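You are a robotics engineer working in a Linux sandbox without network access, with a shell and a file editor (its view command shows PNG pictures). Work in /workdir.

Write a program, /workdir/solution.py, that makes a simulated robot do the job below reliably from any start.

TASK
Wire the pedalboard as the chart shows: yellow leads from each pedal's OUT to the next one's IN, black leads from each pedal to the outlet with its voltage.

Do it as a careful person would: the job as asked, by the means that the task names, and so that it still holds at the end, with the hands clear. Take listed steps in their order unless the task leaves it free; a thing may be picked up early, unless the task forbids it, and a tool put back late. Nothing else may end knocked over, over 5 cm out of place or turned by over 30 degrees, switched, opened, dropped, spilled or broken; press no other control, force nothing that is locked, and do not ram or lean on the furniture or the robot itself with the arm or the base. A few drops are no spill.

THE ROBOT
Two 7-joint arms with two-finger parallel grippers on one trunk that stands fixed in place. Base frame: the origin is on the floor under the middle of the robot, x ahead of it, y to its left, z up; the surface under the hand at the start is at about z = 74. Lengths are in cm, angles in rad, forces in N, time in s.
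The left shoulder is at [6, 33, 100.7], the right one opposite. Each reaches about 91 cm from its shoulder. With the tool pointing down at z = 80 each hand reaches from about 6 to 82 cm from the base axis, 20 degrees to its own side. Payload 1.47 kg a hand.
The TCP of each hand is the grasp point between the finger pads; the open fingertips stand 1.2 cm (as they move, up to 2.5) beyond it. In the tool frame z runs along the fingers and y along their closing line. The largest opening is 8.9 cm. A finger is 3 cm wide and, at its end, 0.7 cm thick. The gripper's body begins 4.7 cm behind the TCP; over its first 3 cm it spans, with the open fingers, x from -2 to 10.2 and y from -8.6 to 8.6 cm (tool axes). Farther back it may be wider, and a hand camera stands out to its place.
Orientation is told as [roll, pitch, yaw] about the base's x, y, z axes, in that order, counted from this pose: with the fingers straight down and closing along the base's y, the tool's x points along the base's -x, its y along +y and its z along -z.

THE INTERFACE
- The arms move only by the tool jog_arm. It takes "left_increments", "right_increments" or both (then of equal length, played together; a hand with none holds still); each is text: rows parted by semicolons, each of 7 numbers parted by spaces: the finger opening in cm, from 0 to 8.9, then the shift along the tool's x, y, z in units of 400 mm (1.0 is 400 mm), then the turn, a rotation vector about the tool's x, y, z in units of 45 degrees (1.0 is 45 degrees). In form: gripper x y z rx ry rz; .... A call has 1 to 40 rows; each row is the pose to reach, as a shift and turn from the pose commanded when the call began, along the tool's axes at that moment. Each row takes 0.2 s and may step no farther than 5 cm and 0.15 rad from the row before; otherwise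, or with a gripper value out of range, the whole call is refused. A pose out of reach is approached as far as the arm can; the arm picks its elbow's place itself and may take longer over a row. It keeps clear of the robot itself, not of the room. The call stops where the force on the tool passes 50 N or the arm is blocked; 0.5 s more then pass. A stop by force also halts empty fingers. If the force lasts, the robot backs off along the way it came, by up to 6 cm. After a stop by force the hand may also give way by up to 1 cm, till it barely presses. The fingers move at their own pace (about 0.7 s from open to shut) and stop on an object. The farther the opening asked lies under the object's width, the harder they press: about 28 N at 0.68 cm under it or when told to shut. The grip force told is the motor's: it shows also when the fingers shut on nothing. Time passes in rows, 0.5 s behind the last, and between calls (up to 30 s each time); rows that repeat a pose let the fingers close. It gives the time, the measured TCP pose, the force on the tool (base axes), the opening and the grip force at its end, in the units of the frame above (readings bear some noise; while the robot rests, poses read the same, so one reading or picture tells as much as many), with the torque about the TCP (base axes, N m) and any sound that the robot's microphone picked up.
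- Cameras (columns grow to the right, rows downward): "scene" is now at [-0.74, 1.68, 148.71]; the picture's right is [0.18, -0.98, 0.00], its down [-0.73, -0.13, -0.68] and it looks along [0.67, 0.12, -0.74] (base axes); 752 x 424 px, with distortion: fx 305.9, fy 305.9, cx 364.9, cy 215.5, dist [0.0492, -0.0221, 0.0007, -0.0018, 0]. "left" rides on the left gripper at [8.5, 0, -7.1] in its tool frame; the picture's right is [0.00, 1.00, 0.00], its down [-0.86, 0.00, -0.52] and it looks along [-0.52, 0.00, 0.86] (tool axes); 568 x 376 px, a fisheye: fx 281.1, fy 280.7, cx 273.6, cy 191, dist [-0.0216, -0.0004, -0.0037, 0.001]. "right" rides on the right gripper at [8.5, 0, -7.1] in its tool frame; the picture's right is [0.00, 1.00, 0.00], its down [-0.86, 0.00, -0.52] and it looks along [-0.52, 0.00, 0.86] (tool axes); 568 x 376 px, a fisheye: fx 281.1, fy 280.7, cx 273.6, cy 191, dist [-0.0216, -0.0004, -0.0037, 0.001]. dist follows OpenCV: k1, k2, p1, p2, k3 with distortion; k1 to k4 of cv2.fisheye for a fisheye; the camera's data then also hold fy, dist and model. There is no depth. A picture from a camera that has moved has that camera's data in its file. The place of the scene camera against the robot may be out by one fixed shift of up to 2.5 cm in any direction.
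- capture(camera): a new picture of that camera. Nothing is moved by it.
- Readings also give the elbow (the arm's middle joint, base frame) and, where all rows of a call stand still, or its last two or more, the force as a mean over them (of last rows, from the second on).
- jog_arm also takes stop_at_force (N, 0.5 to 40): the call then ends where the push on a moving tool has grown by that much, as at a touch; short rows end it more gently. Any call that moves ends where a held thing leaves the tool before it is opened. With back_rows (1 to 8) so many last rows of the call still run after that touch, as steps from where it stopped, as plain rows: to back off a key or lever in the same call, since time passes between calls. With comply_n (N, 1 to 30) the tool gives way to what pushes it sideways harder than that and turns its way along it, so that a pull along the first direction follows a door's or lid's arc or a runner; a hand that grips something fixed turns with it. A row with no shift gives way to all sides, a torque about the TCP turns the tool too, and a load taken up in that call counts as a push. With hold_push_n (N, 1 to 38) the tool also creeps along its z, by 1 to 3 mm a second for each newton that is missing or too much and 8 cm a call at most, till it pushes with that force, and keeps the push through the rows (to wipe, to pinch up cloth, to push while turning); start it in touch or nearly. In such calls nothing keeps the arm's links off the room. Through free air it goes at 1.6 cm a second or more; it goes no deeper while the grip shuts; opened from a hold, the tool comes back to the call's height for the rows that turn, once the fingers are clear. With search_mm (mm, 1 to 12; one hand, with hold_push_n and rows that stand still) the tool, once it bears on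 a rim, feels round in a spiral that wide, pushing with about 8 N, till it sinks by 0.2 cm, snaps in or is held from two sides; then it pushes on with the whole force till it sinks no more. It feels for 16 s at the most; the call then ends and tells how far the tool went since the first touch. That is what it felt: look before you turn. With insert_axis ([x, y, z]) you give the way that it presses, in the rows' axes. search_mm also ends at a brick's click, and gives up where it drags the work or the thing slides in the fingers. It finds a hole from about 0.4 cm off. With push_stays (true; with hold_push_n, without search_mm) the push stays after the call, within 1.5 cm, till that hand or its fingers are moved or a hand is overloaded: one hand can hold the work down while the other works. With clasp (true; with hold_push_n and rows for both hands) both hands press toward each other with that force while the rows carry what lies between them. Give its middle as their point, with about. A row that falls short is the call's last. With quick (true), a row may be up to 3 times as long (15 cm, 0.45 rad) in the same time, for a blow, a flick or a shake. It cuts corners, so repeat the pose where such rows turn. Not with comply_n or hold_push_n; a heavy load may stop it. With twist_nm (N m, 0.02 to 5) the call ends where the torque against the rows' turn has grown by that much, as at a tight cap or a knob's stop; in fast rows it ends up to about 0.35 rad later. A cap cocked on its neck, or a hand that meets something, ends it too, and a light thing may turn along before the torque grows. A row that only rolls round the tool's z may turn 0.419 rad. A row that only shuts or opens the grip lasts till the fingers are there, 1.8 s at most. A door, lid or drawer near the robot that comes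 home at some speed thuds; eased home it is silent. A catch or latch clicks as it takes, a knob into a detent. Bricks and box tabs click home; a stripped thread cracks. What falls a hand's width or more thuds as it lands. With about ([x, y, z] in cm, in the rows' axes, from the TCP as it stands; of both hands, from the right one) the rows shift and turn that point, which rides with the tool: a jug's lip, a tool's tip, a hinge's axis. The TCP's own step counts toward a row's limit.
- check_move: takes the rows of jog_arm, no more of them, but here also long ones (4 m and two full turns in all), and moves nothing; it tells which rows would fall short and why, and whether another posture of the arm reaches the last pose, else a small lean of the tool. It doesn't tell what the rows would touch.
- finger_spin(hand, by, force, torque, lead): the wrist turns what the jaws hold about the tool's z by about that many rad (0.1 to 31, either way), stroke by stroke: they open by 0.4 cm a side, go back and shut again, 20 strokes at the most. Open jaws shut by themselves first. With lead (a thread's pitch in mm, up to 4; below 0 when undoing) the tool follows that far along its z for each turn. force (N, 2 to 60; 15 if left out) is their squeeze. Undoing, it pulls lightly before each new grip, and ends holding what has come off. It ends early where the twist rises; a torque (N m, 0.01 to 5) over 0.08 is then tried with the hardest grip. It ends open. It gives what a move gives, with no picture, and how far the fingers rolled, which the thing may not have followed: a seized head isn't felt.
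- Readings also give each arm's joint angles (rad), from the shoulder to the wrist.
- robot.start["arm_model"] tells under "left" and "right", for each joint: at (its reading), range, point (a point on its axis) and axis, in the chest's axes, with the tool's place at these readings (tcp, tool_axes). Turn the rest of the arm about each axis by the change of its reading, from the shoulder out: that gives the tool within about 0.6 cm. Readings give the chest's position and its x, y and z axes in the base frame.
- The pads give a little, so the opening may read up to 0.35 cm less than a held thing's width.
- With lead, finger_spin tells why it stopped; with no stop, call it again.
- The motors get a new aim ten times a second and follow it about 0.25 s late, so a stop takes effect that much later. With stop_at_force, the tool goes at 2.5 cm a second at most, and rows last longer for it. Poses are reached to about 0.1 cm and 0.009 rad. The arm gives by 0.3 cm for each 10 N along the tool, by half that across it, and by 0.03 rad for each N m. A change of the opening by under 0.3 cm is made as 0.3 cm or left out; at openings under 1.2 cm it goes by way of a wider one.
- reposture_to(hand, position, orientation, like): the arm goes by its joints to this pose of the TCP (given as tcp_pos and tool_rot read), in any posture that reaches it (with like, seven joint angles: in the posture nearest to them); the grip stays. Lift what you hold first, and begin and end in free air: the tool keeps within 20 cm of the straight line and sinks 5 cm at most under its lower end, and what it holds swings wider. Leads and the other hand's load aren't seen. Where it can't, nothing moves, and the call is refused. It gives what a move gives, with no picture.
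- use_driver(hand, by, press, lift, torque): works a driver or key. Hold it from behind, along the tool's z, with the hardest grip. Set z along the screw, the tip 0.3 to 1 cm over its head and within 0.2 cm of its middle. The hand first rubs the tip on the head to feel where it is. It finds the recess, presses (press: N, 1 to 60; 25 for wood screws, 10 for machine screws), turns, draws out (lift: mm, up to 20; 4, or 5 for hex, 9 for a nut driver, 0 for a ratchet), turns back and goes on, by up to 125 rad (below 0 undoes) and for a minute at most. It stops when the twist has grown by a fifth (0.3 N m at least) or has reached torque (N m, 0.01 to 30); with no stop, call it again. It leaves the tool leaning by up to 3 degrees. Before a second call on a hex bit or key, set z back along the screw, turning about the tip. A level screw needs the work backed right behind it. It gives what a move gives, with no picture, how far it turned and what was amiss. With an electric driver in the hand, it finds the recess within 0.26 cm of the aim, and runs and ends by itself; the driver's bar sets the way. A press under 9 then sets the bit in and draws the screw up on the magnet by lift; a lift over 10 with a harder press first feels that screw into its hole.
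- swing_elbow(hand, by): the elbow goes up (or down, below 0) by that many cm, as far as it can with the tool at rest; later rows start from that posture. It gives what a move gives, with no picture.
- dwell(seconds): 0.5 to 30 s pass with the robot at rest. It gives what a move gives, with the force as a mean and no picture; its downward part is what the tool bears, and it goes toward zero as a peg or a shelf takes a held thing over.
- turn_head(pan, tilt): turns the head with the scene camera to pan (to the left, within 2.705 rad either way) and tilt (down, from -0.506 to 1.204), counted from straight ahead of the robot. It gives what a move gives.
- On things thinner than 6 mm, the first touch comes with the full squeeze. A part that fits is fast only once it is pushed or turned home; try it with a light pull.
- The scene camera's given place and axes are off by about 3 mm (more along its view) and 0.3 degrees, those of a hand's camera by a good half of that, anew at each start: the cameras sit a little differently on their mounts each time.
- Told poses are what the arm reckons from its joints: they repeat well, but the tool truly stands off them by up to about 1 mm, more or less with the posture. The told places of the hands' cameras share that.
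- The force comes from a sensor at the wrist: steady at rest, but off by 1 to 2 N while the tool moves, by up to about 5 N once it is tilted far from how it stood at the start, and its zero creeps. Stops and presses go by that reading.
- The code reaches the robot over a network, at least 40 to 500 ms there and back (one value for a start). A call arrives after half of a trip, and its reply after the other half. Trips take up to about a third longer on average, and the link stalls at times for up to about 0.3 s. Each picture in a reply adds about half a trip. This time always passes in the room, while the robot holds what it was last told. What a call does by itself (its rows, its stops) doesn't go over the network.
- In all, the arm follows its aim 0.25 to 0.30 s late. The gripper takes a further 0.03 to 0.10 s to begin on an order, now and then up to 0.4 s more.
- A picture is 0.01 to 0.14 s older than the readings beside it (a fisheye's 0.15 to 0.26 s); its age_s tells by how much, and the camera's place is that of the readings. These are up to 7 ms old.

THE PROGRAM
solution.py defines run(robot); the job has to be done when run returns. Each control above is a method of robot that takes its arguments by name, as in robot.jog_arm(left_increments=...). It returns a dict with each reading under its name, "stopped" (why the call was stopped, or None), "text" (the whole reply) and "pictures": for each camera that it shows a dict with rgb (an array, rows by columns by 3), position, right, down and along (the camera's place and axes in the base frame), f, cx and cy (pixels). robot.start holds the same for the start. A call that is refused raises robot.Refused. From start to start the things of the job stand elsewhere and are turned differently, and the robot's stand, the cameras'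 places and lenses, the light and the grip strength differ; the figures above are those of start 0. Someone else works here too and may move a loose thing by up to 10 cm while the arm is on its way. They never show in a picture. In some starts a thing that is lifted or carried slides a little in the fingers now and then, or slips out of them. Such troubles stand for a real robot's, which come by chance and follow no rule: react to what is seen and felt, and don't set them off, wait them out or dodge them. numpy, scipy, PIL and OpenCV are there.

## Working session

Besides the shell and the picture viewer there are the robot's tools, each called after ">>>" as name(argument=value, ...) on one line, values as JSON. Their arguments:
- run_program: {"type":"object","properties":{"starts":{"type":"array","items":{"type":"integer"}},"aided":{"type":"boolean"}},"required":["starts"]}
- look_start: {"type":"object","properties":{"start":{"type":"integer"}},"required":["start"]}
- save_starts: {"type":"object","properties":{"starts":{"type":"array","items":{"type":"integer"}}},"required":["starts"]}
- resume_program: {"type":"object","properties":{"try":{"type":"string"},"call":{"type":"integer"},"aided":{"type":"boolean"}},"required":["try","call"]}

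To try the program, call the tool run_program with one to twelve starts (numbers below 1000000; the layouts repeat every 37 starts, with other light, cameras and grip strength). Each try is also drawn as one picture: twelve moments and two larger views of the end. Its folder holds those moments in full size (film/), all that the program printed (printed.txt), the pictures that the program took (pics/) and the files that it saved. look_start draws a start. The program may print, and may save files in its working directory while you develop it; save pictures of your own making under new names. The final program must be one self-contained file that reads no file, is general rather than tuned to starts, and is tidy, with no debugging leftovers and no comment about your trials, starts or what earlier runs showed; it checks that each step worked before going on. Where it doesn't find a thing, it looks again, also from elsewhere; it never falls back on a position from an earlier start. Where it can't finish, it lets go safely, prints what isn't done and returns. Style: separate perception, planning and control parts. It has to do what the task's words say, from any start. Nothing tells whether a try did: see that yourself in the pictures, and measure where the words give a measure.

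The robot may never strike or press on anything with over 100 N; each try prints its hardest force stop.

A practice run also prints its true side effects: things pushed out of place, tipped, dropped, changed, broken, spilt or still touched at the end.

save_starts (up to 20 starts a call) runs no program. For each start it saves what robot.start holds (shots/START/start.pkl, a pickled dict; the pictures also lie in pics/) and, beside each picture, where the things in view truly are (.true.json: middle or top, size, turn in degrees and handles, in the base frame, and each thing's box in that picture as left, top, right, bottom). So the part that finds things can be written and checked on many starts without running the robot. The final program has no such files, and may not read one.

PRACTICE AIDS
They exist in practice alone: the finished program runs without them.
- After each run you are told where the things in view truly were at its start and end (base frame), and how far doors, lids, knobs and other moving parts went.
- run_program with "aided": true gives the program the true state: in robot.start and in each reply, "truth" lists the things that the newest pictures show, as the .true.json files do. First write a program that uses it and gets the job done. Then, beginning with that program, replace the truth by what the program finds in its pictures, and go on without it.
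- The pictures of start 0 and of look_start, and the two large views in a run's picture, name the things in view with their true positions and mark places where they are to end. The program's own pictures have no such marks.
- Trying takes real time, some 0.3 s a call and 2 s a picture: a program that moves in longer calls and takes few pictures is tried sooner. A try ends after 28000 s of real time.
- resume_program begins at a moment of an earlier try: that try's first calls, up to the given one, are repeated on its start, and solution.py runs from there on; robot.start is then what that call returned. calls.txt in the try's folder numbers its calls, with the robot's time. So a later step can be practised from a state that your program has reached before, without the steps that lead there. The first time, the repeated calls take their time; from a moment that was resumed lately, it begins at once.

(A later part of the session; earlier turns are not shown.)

>>> run_program(starts=[26,7,1,24], aided=true)

```text
start 26: the program ran to its end; ended at 155 s after 67 calls; force stops 0; side effects: none; picture: runs/023_start26/film.png
truly, at the start (base frame, cm): patch lead middle [41.3, 21.3, 74.3]; patch plug middle [34.8, 28.4, 74.7], turned 11.0 degrees; patch plug middle [38.3, 30.4, 74.7], turned -6.0 degrees; patch lead middle [35.7, 5.5, 74.3]; patch plug middle [32.9, 14.6, 74.7], turned -13.0 degrees; patch plug middle [36.8, 15.0, 74.7], turned -73.0 degrees; patch lead middle [36.7, -10.4, 74.3]; patch plug middle [35.8, -0.9, 74.8], turned -55.0 degrees; patch plug middle [39.7, -1.3, 74.7], turned -19.0 degrees; power lead middle [47.2, 50.6, 74.3]; power plug middle [37.3, 48.6, 74.6], turned 72.0 degrees; power plug middle [37.3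, 52.6, 74.6], turned -26.0 degrees; power lead middle [56.2, 38.3, 74.3]; power plug middle [46.2, 39.2, 74.6], turned 56.0 degrees; power plug middle [47.3, 43.1, 74.6], turned -48.0 degrees; power lead middle [53.2, -14.7, 74.2]
truly, at the end (base frame, cm): patch lead middle [41.7, 21.8, 74.3]; patch plug middle [34.8, 28.3, 74.7], turned 2.0 degrees; patch plug middle [37.0, 30.0, 74.7], turned -99.0 degrees; patch lead middle [35.7, 5.5, 74.3]; patch plug middle [32.9, 14.6, 74.7], turned -38.0 degrees; patch plug middle [36.8, 15.0, 74.7], turned -19.0 degrees; patch lead middle [36.3, -10.2, 74.3]; patch plug middle [35.7, -0.9, 74.8], turned -62.0 degrees; patch plug middle [38.9, -0.9, 74.7], turned -19.0 degrees; power lead middle [47.2, 50.6, 74.3]; power plug middle [37.3, 48.6, 74.6], turned 67.0 degrees; power plug middle [37.3, 52.6, 74.6], turned -38.0 degrees; power lead middle [44.0, 22.2, 74.7]; power plug middle [48.2, 35.5, 74.6], turned 78.0 degrees; power plug middle [52.6, 8.9, 74.6], turned -130.0 degrees; power lead middle [41.2, -1.1, 75.2]

start 7: the program ran to its end; ended at 165 s after 67 calls; force stops 0; side effects: none; picture: runs/023_start7/film.png
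truly, at the start (base frame, cm): patch lead middle [54.1, 32.9, 74.3]; patch plug middle [49.8, 41.5, 74.7], turned -5.0 degrees; patch plug middle [53.7, 42.5, 74.7], turned -22.0 degrees; patch lead middle [58.3, -2.9, 74.3]; patch plug middle [58.7, 6.7, 74.7], turned -32.0 degrees; patch plug middle [62.6, 5.7, 74.7], turned -23.0 degrees; patch lead middle [57.2, -14.4, 74.3]; patch plug middle [50.2, -7.9, 74.7], turned 13.0 degrees; patch plug middle [53.5, -5.6, 74.7], turned 3.0 degrees; power lead middle [63.2, 52.6, 74.3]; power plug middle [53.1, 52.3, 74.6], turned 63.0 degrees; power plug middle [53.8, 56.2, 74.6], turned -36.0 degrees; power lead middle [72.1, 38.2, 74.3]; power plug middle [62.5, 34.8, 74.6], turned 81.0 degrees; power plug middle [62.0, 38.8, 74.6], turned -20.0 degrees; power lead middle [69.9, -12.1, 74.2]
truly, at the end (base frame, cm): patch lead middle [54.0, 33.0, 74.3]; patch plug middle [49.8, 41.5, 74.7], turned -121.0 degrees; patch plug middle [53.1, 42.6, 74.7], turned 8.0 degrees; patch lead middle [58.3, -2.9, 74.3]; patch plug middle [58.8, 6.7, 74.7], turned -28.0 degrees; patch plug middle [62.6, 5.7, 74.7], turned -78.0 degrees; patch lead middle [56.7, -14.5, 74.3]; patch plug middle [49.1, -8.5, 74.7], turned 8.0 degrees; patch plug middle [53.2, -5.6, 74.7], turned -104.0 degrees; power lead middle [63.2, 52.6, 74.3]; power plug middle [53.1, 52.3, 74.6], turned 59.0 degrees; power plug middle [53.8, 56.2, 74.6], turned -50.0 degrees; power lead middle [56.9, 34.0, 74.8]; power plug middle [68.2, 35.9, 74.6], turned -44.0 degrees; power plug middle [58.7, 22.3, 74.6], turned 32.0 degrees; power lead middle [52.9, -1.1, 75.7]

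start 1: the program ran to its end; ended at 160 s after 66 calls; force stops 0; side effects: none; picture: runs/023_start1/film.png
truly, at the start (base frame, cm): patch lead middle [34.8, 10.6, 74.3]; patch plug middle [36.9, 19.9, 74.7], turned -42.0 degrees; patch plug middle [40.6, 18.2, 74.7], turned -38.0 degrees; patch lead middle [43.5, -1.7, 74.3]; patch plug middle [37.6, 5.9, 74.7], turned -34.0 degrees; patch plug middle [41.2, 7.6, 74.7], turned 10.0 degrees; patch lead middle [46.8, -21.5, 74.3]; patch plug middle [43.2, -13.6, 74.7], turned 17.0 degrees; patch plug middle [46.7, -11.8, 74.7], turned -147.0 degrees; power lead middle [51.0, 43.3, 74.3]; power plug middle [42.0, 38.7, 74.6], turned 88.0 degrees; power plug middle [40.9, 42.5, 74.6], turned -10.0 degrees; power lead middle [60.7, 30.4, 74.2]; power plug middle [53.3, 23.3, 74.6], turned 115.0 degrees; power plug middle [51.3, 26.8, 74.6], turned -49.0 degrees; power lead middle [60.5, -27.5, 74.3]
truly, at the end (base frame, cm): patch lead middle [34.8, 10.6, 74.3]; patch plug middle [36.9, 19.9, 74.7], turned -42.0 degrees; patch plug middle [40.6, 18.2, 74.7], turned -38.0 degrees; patch lead middle [43.5, -1.7, 74.3]; patch plug middle [37.6, 5.9, 74.7], turned -34.0 degrees; patch plug middle [41.2, 7.6, 74.7], turned 8.0 degrees; patch lead middle [46.8, -21.5, 74.3]; patch plug middle [43.2, -13.6, 74.7], turned 10.0 degrees; patch plug middle [46.7, -11.8, 74.7], turned -144.0 degrees; power lead middle [51.0, 43.3, 74.3]; power plug middle [42.0, 38.7, 74.6], turned 88.0 degrees; power plug middle [40.9, 42.5, 74.6], turned -10.0 degrees; power lead middle [50.8, 11.9, 74.5]; power plug middle [57.4, -2.7, 74.6], turned 36.0 degrees; power plug middle [55.3, 27.2, 74.8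], turned 63.0 degrees; power lead middle [60.5, -27.5, 74.3]

start 24: the program ran to its end; ended at 164 s after 67 calls; force stops 0; side effects: none; picture: runs/023_start24/film.png
truly, at the start (base frame, cm): patch lead middle [36.0, 21.6, 74.3]; patch plug middle [35.5, 31.2, 74.7], turned -28.0 degrees; patch plug middle [39.5, 30.5, 74.7], turned -46.0 degrees; patch lead middle [39.9, 0.7, 74.3]; patch plug middle [33.2, 7.5, 74.7], turned 10.0 degrees; patch plug middle [36.5, 9.7, 74.7], turned 2.0 degrees; patch lead middle [41.8, -16.9, 74.3]; patch plug middle [38.2, -8.7, 74.7], turned 6.0 degrees; patch plug middle [41.9, -7.2, 74.7], turned 6.0 degrees; power lead middle [51.5, 53.8, 74.3]; power plug middle [41.6, 51.4, 74.6], turned 74.0 degrees; power plug middle [41.5, 55.4, 74.6], turned -24.0 degrees; power lead middle [53.6, 42.1, 74.2]; power plug middle [45.8, 35.4, 74.6], turned 97.0 degrees; power plug middle [45.0, 39.3, 74.6], turned -76.0 degrees; power lead middle [52.2, -13.4, 78.7]
truly, at the end (base frame, cm): patch lead middle [36.0, 21.6, 74.3]; patch plug middle [35.5, 31.2, 74.7], turned -130.0 degrees; patch plug middle [39.6, 30.5, 74.7], turned -66.0 degrees; patch lead middle [39.9, 0.7, 74.3]; patch plug middle [33.2, 7.5, 74.7], turned 13.0 degrees; patch plug middle [36.5, 9.7, 74.7], turned 11.0 degrees; patch lead middle [39.7, -16.0, 74.3]; patch plug middle [37.4, -7.5, 74.7], turned -35.0 degrees; patch plug middle [38.9, -6.5, 74.7], turned -26.0 degrees; power lead middle [31.6, 30.4, 74.5]; power plug middle [42.8, 37.0, 74.6], turned 52.0 degrees; power plug middle [34.6, 18.1, 74.9], turned -76.0 degrees; power lead middle [53.7, 42.1, 74.3]; power plug middle [45.9, 35.3, 74.6], turned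 -72.0 degrees; power plug middle [45.0, 39.3, 74.6], turned -49.0 degrees; power lead middle [36.4, -6.8, 77.4]
```

```bash
cd /workdir && ls && wc -l src/*.py && cat src/00_head.py src/30_plan.py
```

```text
build.py
dev
mont.py
pics
runs
shots
solution.py
src
start0
stats.py
v
  174 src/00_head.py
  143 src/10_view.py
  193 src/20_table.py
   56 src/25_hand.py
  218 src/30_plan.py
  168 src/40_control.py
  477 src/50_job.py
 1429 total
"""Wire a pedalboard: three yellow patch leads and four black power leads.

Lengths are in cm and angles in rad, in the robot's base frame. The board's own
frame has u into the pedals' front faces and v along them, to the left.
A plug is held by its barrel with the hand camera over its pin.
"""
import functools
import itertools
from dataclasses import dataclass

import cv2
import numpy as np
from scipy import ndimage
from scipy.optimize import least_squares
from scipy.spatial.transform import Rotation

# ------------------------------------------------------------------ the things


@dataclass(frozen=True)
class Kind:
    """The build of one kind of lead."""
    name: str
    pin: float          # length of the metal pin
    pin_radius: float
    radius: float       # of the barrel
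    cord: float         # length from boot to boot
    cord_radius: float


PATCH = Kind('patch', 3.0, 0.32, 0.7, 25.5, 0.27)
POWER = Kind('power', 1.0, 0.275, 0.6, 32.0, 0.18)
BARREL, BOOT = 2.6, 1.0

TABLE_Z = 74.0
BOARD_RISE, SOCKET_RISE, PEDAL_RISE, KNOB_RISE = 3.0, 4.73, 7.0, 8.8
BOARD_HALF, BOARD_DEPTH = 28.4, 12.5
PEDAL_HALF, PEDAL_DEPTH = 4.6, 11.8

# The pedals in signal order: name, supply, place along the board, hue of the case.
PEDALS = (('FUZZ', '9V', 22.4, 18), ('PHASER', '18V', 12.0, 122),
          ('DELAY', '12V', -12.0, 215), ('REVERB', '24V', -22.4, 280))
OUTLETS = {'9V': 4.65, '18V': 1.55, '12V': -1.55, '24V': -4.65}
SOCKETS = {f'POWER {volts}': v for volts, v in OUTLETS.items()}
for _name, _volts, _v, _ in PEDALS:
    SOCKETS.update({f'{_name} IN': _v + 3.2, f'{_name} {_volts}': _v, f'{_name} OUT': _v - 3.2})

# Bare places (u, v) on the tops, clear of the knobs and footswitches.
BARE_TOPS = ([(4.0, v) for v in np.linspace(-4.2, 4.2, 7)]
             + [(8.0, pedal[2] + side) for pedal in PEDALS for side in (-2.9, 2.9)])


@dataclass(frozen=True)
class Link:
    """One lead of the chart."""
    kind: Kind
    sockets: tuple

    @property
    def place(self):
        return np.mean([SOCKETS[socket] for socket in self.sockets])


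# The power leads go from the outside in, so that no cord hangs before an outlet still to be used.
CHART = ([Link(PATCH, (f'{a[0]} OUT', f'{b[0]} IN')) for a, b in zip(PEDALS, PEDALS[1:])]
         + [Link(POWER, (f'{PEDALS[k][0]} {PEDALS[k][1]}', f'POWER {PEDALS[k][1]}')) for k in (0, 1, 3, 2)])

# The gripper, in its tool frame.
PAD_HALF, FINGER_REACH, FINGER_THICK = 1.6, 2.5, 0.7
WIDE = 8.9
HANDS = ('left', 'right')

# -------------------------------------------------------------------- geometry

TOOL_DOWN = np.diag([-1.0, 1.0, -1.0])
UP = np.array([0.0, 0.0, 1.0])


def wrap(angle):
    return (angle + np.pi) % (2 * np.pi) - np.pi


def ahead(heading):
    """The level unit vector with this heading."""
    return np.stack(np.broadcast_arrays(np.cos(heading), np.sin(heading), 0.0), -1)


def bearing(vector):
    return np.arctan2(vector[..., 1], vector[..., 0])


def tool_axes(roll_pitch_yaw):
    return Rotation.from_euler('xyz', roll_pitch_yaw).as_matrix() @ TOOL_DOWN


@dataclass
class Pose:
    """A TCP pose: the heading of the camera's side, and the fingers' tilt that way."""
    at: np.ndarray
    heading: float
    tilt: float = 0.0

    @property
    def axes(self):
        return tool_axes([0.0, self.tilt, self.heading + np.pi])

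    def moved(self, shift):
        return Pose(self.at + shift, self.heading, self.tilt)

    def risen(self, rise):
        return Pose(np.r_[self.at[:2], TABLE_Z + rise], self.heading, self.tilt)

    def toward(self, other, share):
        return Pose(*(a + share * (b - a) for a, b in ((self.at, other.at), (self.heading, other.heading),
                                                       (self.tilt, other.tilt))))


@dataclass
class Board:
    """Where the middle of the pedals' front faces stands, and which way they face."""
    x: float
    y: float
    heading: float

    def point(self, u, v, rise=0.0):
        c, s = np.cos(self.heading), np.sin(self.heading)
        return np.stack(np.broadcast_arrays(self.x + u * c - v * s, self.y + u * s + v * c, TABLE_Z + rise), -1)

    def local(self, point):
        c, s = np.cos(self.heading), np.sin(self.heading)
        dx, dy = point[..., 0] - self.x, point[..., 1] - self.y
        return dx * c + dy * s, dy * c - dx * s

    def socket(self, name):
        return self.point(0.0, SOCKETS[name], SOCKET_RISE)

    def tail(self, name):
        """Where the cord leaves the plug in this socket."""
        return self.point(-BARREL - BOOT, SOCKETS[name], SOCKET_RISE)

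    def distance(self, point):
        """The level distance from the board's outline."""
        u, v = self.local(point)
        return np.hypot(np.maximum(np.maximum(-u, u - BOARD_DEPTH), 0), np.maximum(abs(v) - BOARD_HALF, 0))


@dataclass(eq=False)
class Plug:
    """A loose plug; its shoulder is where the pin leaves the barrel."""
    kind: Kind
    shoulder: np.ndarray
    heading: float
    score: float = 0.0
    range: float = 0.0

    def along(self, distance):
        return self.shoulder + np.multiply.outer(distance, ahead(self.heading))

    @property
    def middle(self):
        return self.along(-BARREL / 2)

    @property
    def tail(self):
        return self.along(-BARREL - BOOT)

    def overlaps(self, other):
        """Whether both are sightings of the same barrel."""
        way = (other.middle - self.middle)[:2]
        along = way @ ahead(self.heading)[:2]
        return abs(along) < 2.2 and way @ way - along ** 2 < 0.9 ** 2

    def is_like(self, other, within=1.2):
        return np.linalg.norm(other.middle - self.middle) < within and abs(wrap(other.heading - self.heading)) < 0.5
# -------------------------------------------------------------------- planning

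CARRY_RISE, HOVER_RISE, CLEAR_RISE, TRAVEL_RISE = 8.5, 9.5, 12.5, 19.0
LEAST_MARGIN, CROWDED, HANDS_APART = 1.5, 0.07, 16.4
GRIP_BACK = 2.2


def reach_margin(shoulder, pose):
    """How far the wrist is inside the shell that the arm reaches."""
    fingers = pose.axes[:, 2]
    way = shoulder - (pose.at - 24.7 * fingers)
    span = np.hypot(np.linalg.norm(np.cross(way, fingers)) - 7.6, way @ fingers)
    return min(64.9 - span, span - 12.0)


def reach_cost(shoulder, *poses):
    margin = min(reach_margin(shoulder, pose) for pose in poses)
    return np.inf if margin < LEAST_MARGIN else 0.3 * ramp(margin, 5.0, LEAST_MARGIN)


def within_reach(shoulder, pose):
    """The nearest pose at this height that the arm reaches with ease."""
    outward = ahead(bearing(pose.at - shoulder))
    for shift in sorted(np.arange(-40, 20.0), key=abs):
        if reach_margin(shoulder, pose.moved(shift * outward)) > 2.5:
            return pose.moved(shift * outward)
    return pose


def unwound(shoulder, at, heading):
    """This heading, with the whole turns that keep the wrist within its range."""
    azimuth = bearing(at - shoulder)
    return azimuth + wrap(heading - azimuth)


def hits_board(pose, opening, board, taken):
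    """Whether the gripper at this pose would touch the board, a pedal or a seated plug."""
    half = opening / 2
    outline = [(1.6, half + 0.7, 2.5), (1.6, half + 1.2, 1.8), (1.6, half + 1.3, 0.0), (1.6, half + 1.9, -1.4),
               (1.5, 4.6, -2.6), (1.5, 5.8, -3.8)]
    parts = [box_corners((-x, 0, x), np.linspace(-y, y, 7), (z,)) for x, y, z in outline]
    parts.append(box_corners(np.linspace(-3.0, 10.2, 8), np.linspace(-7, 7, 9), (-4.7,)))
    points = pose.at + np.concatenate(parts) @ pose.axes.T
    (u, v), rise, spare = board.local(points), points[:, 2] - TABLE_Z, 0.5
    over = board.distance(points) < spare + 0.3
    hit = (over & (rise < PEDAL_RISE + spare)) | (over & (u > 2.0) & (rise < KNOB_RISE + spare))
    for socket in taken:
        hit |= (u > -BARREL - BOOT - spare) & (u < 0) & (abs(v - SOCKETS[socket]) < 1.1) & (rise < SOCKET_RISE + 1.1)
    return hit.any()


def plan_steadying(board, socket, shoulder):
    """Poses, best first, at which the hand of this shoulder bears on a bare top while the other works at the socket."""
    poses = []
    for u, v in BARE_TOPS:
        apart, touch = np.sign(shoulder[1]) * (v - SOCKETS[socket]), board.point(u, v, PEDAL_RISE)
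        for tilt in np.arange(0.1, 0.9, 0.1) if apart > HANDS_APART else ():
            pose = Pose(touch, bearing(touch - shoulder), tilt)
            pose = pose.moved(-pose.axes @ [-1.2, 0.0, FINGER_REACH])
            if reach_margin(shoulder, pose.moved(5.0 * UP)) > 3.0:
                poses.append((0.1 * apart + 0.6 * max(18.0 - apart, 0) + 2 * tilt, pose))
                break
    return [pose for _, pose in sorted(poses, key=lambda pair: pair[0])]


@dataclass
class Grasp:
    """One way to take a plug; direct if the same hand can also seat it."""
    hand: str
    plug: Plug
    socket: str
    pose: Pose
    opening: float
    crowding: float
    direct: bool
    cost: float


def hold_for(kind, tilt, back, aside):
    """The hold with the fingertips just off the table and the pads' middle so far back from the shoulder."""
    lift = 0.06 + 1.2 * np.sin(tilt)
    held = Held(kind, np.array([0.0, aside, FINGER_REACH - (kind.radius - lift) / np.cos(tilt)]), tilt)
    held.shoulder = held.shoulder + back * held.way
    return held


def plan_grasp(table, plug, socket, arm, taken):
    """This arm's best way to take the plug for that socket, or None."""
    board, kind, grasps = table.board, plug.kind, []
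    heading = unwound(arm.shoulder, plug.middle, plug.heading)
    steadied = 0.0 if plan_steadying(board, socket, arm.shoulder * [1, -1, 1]) else np.inf
    for tilt, back, (slack, shift) in itertools.product((0.1, 0.25), (GRIP_BACK, 2.5),
                                                        ((1.2, 0.0), (0.8, 0.0), (1.0, 0.2), (1.0, -0.2))):
        held, opening = hold_for(kind, tilt, back, arm.camera_bias), 2 * kind.radius + slack
        aside = shift * ahead(heading + np.pi / 2)
        pose = held.pose_for(plug.shoulder + aside, heading)
        cost = reach_cost(arm.shoulder, pose)
        if np.isinf(cost) or hits_board(pose, opening, board, taken):
            continue
        onward = steadied + reach_cost(arm.shoulder, held.pose_for(board.socket(socket), board.heading))
        crowding = table.crowding(plug.along(-back), heading, kind.radius + 0.4, opening / 2 + 0.85, shift)
        cost += min(onward, 2.5) + 12 * crowding + 2 * tilt + 0.3 * back - 0.2 * slack + 0.2 * abs(shift) - 0.62
        grasps.append(Grasp(arm.hand, plug, socket, pose, opening, crowding, np.isfinite(onward), cost))
    return min(grasps, key=lambda grasp: grasp.cost, default=None)


def cord_costs(table, plug, plugs):
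    """The other plugs that show clearly, each with the cost of following this plug's cord to it."""
    others = [other for other in plugs if other is not plug and other.score > 0.65]
    _, reached = table.follow(plug.kind, plug.tail, plug.heading + np.pi, others)
    return {other: cost for other, (cost, _) in zip(others, reached)}


def find_twin(table, plug, plugs):
    """The other plug of a loose lead: the one its cord runs to, else the one that lies beside it."""
    costs = {other: min(cost, 9 + 2 * abs(np.linalg.norm(other.middle - plug.middle) - 4.0)
                        + 2 * abs((other.middle - plug.middle) @ ahead(plug.heading))
                        + 4 * abs(wrap(other.heading - plug.heading)))
             for other, cost in cord_costs(table, plug, plugs).items()}
    return min(costs, key=costs.get) if min(costs.values(), default=np.inf) < 16 else None


def may_be_hooked(table, ends):
    """Whether the cord of these plugs runs under the board, where it may lie round a foot."""
    paths = [table.follow(end.kind, end.tail, end.heading + np.pi)[0][:int(end.kind.cord)] for end in ends if end]
    lost = [path[-1] + 3.0 * ahead(bearing(path[-1] - path[-4])) for path in paths if 4 < len(path) < 28]
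    return table.board.distance(np.vstack(paths + lost)).min() < 1.0


def open_ground(table, points):
    """How well a plug could be taken at each of these places: 0 at best, else below."""
    from_leads, from_edge = (table.read(layer, points) for layer in table.room)
    from_board = table.board.distance(points)
    return (np.minimum(from_leads - 3.5, 0) + np.minimum(from_board - 10, 0) * 0.6
            + np.minimum(from_edge - 6, 0) * ramp(from_board, 5, 7))


def spots_before(board):
    return board.point(*box_corners(np.arange(-26, -7.0), np.arange(-42, 43.0), (0,))[:, :2].T)


def plan_set_down(table, near, shoulders, tether=None):
    """A bare spot near this one within reach of all these shoulders, and within a tether (point, length)."""
    spots = spots_before(table.board)
    score = open_ground(table, spots) + 0.5 * open_ground(table, spots + 2.5 * ahead(table.board.heading))
    score -= 0.05 * np.linalg.norm((spots - near)[:, :2], axis=1)
    for shoulder in shoulders:
        distance = np.linalg.norm((spots - shoulder)[:, :2], axis=1)
        score -= np.maximum(distance - 65, 0) + np.maximum(30 - distance, 0)
    if tether:
        score -= 2 * np.maximum(np.linalg.norm(spots - tether[0], axis=1) - tether[1], 0)
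    return spots[score.argmax()]


@dataclass
class Lay:
    """A new way for a cord to lie: the place and the turn for each point of its path, and its plug's place."""
    points: np.ndarray
    turns: np.ndarray
    plug: np.ndarray


def run_of(path):
    """The heading at each point of a path, counting whole turns."""
    return np.unwrap(bearing(np.gradient(ndimage.gaussian_filter1d(path, 1.5, axis=0, mode='nearest'), axis=0)))


def shifted_lays(table, plug, path):
    """A loose lead moved as it is, so that this plug comes to other places."""
    spots = spots_before(table.board)
    apart = np.linalg.norm(spots - plug.middle, axis=1)
    best = np.argsort(0.1 * apart + 9 * (apart < 5) - open_ground(table, spots))[:150:5]
    return [Lay(path + spot - plug.middle, np.zeros(len(path)), spot) for spot in spots[best]]


def swung_lays(board, kind, anchor, path, arcs):
    """A lead with one plug seated, led straight out and then round a wide bend, which it keeps by itself."""
    steps, outward = np.arange(0, kind.cord + BOOT + BARREL / 2, 0.5), board.heading + np.pi
    index, run = np.minimum(np.round(2 * arcs).astype(int), len(steps) - 1), run_of(path)
    bent, lays = run - run[0] + wrap(run[0] - outward), []
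    for share, side, swing in itertools.product((0.3, 0.45, 0.55), (-1, 1), np.radians(np.arange(50, 131, 20))):
        bend = side * swing * ramp(steps - share * kind.cord, -5, 5)
        points = board.point(-BARREL - BOOT, SOCKETS[anchor]) + 0.47 * np.cumsum(ahead(outward + bend), axis=0)
        lays.append(Lay(points[index], bend[index] - bent, points[-1]))
    return lays


@dataclass
class Tug:
    """Where to pinch a cord and where to take it, so that its plug comes to lie on bare table."""
    hand: str
    pinch: Pose
    goal: Pose
    cost: float


def plan_tugs(table, kind, path, leashes, lays, arm, taken):
    """This arm's tugs on a cord along path, whose points are so far from its plug, toward one of the lays."""
    board, run, tugs = table.board, run_of(path), []
    grounds = open_ground(table, np.array([lay.plug for lay in lays]))

    def is_free(pose):
        return (abs(pose.heading - bearing(pose.at - arm.shoulder)) < 3.0
                and np.isfinite(reach_cost(arm.shoulder, pose)) and not hits_board(pose, 2.2, board, taken))

    for k in np.flatnonzero((leashes > 4.5) & (leashes < kind.cord - 8))[::2]:
        point = table.view.flatten(path[k], TABLE_Z + kind.cord_radius)
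        crowding = table.crowding(point, run[k], kind.cord_radius + 0.45, 1.8, 0.0)
        if table.read(table.room[1], point[None])[0] < 0.8:
            continue
        for heading in wrap(run[k]) + np.pi * np.arange(-2, 3):
            pinch = Pose(point, heading).risen(FINGER_REACH)
            for lay, ground in zip(lays, grounds) if is_free(pinch) else ():
                goal, turn = Pose(lay.points[k], heading + lay.turns[k]).risen(FINGER_REACH), abs(lay.turns[k])
                cost = 30 * crowding + 0.2 * leashes[k] - ground + 0.2 * turn + 3 * max(turn - 2.6, 0)
                if is_free(goal):
                    tugs.append(Tug(arm.hand, pinch, goal, cost + 0.01 * np.linalg.norm(point - arm.shoulder)))
    return tugs
```

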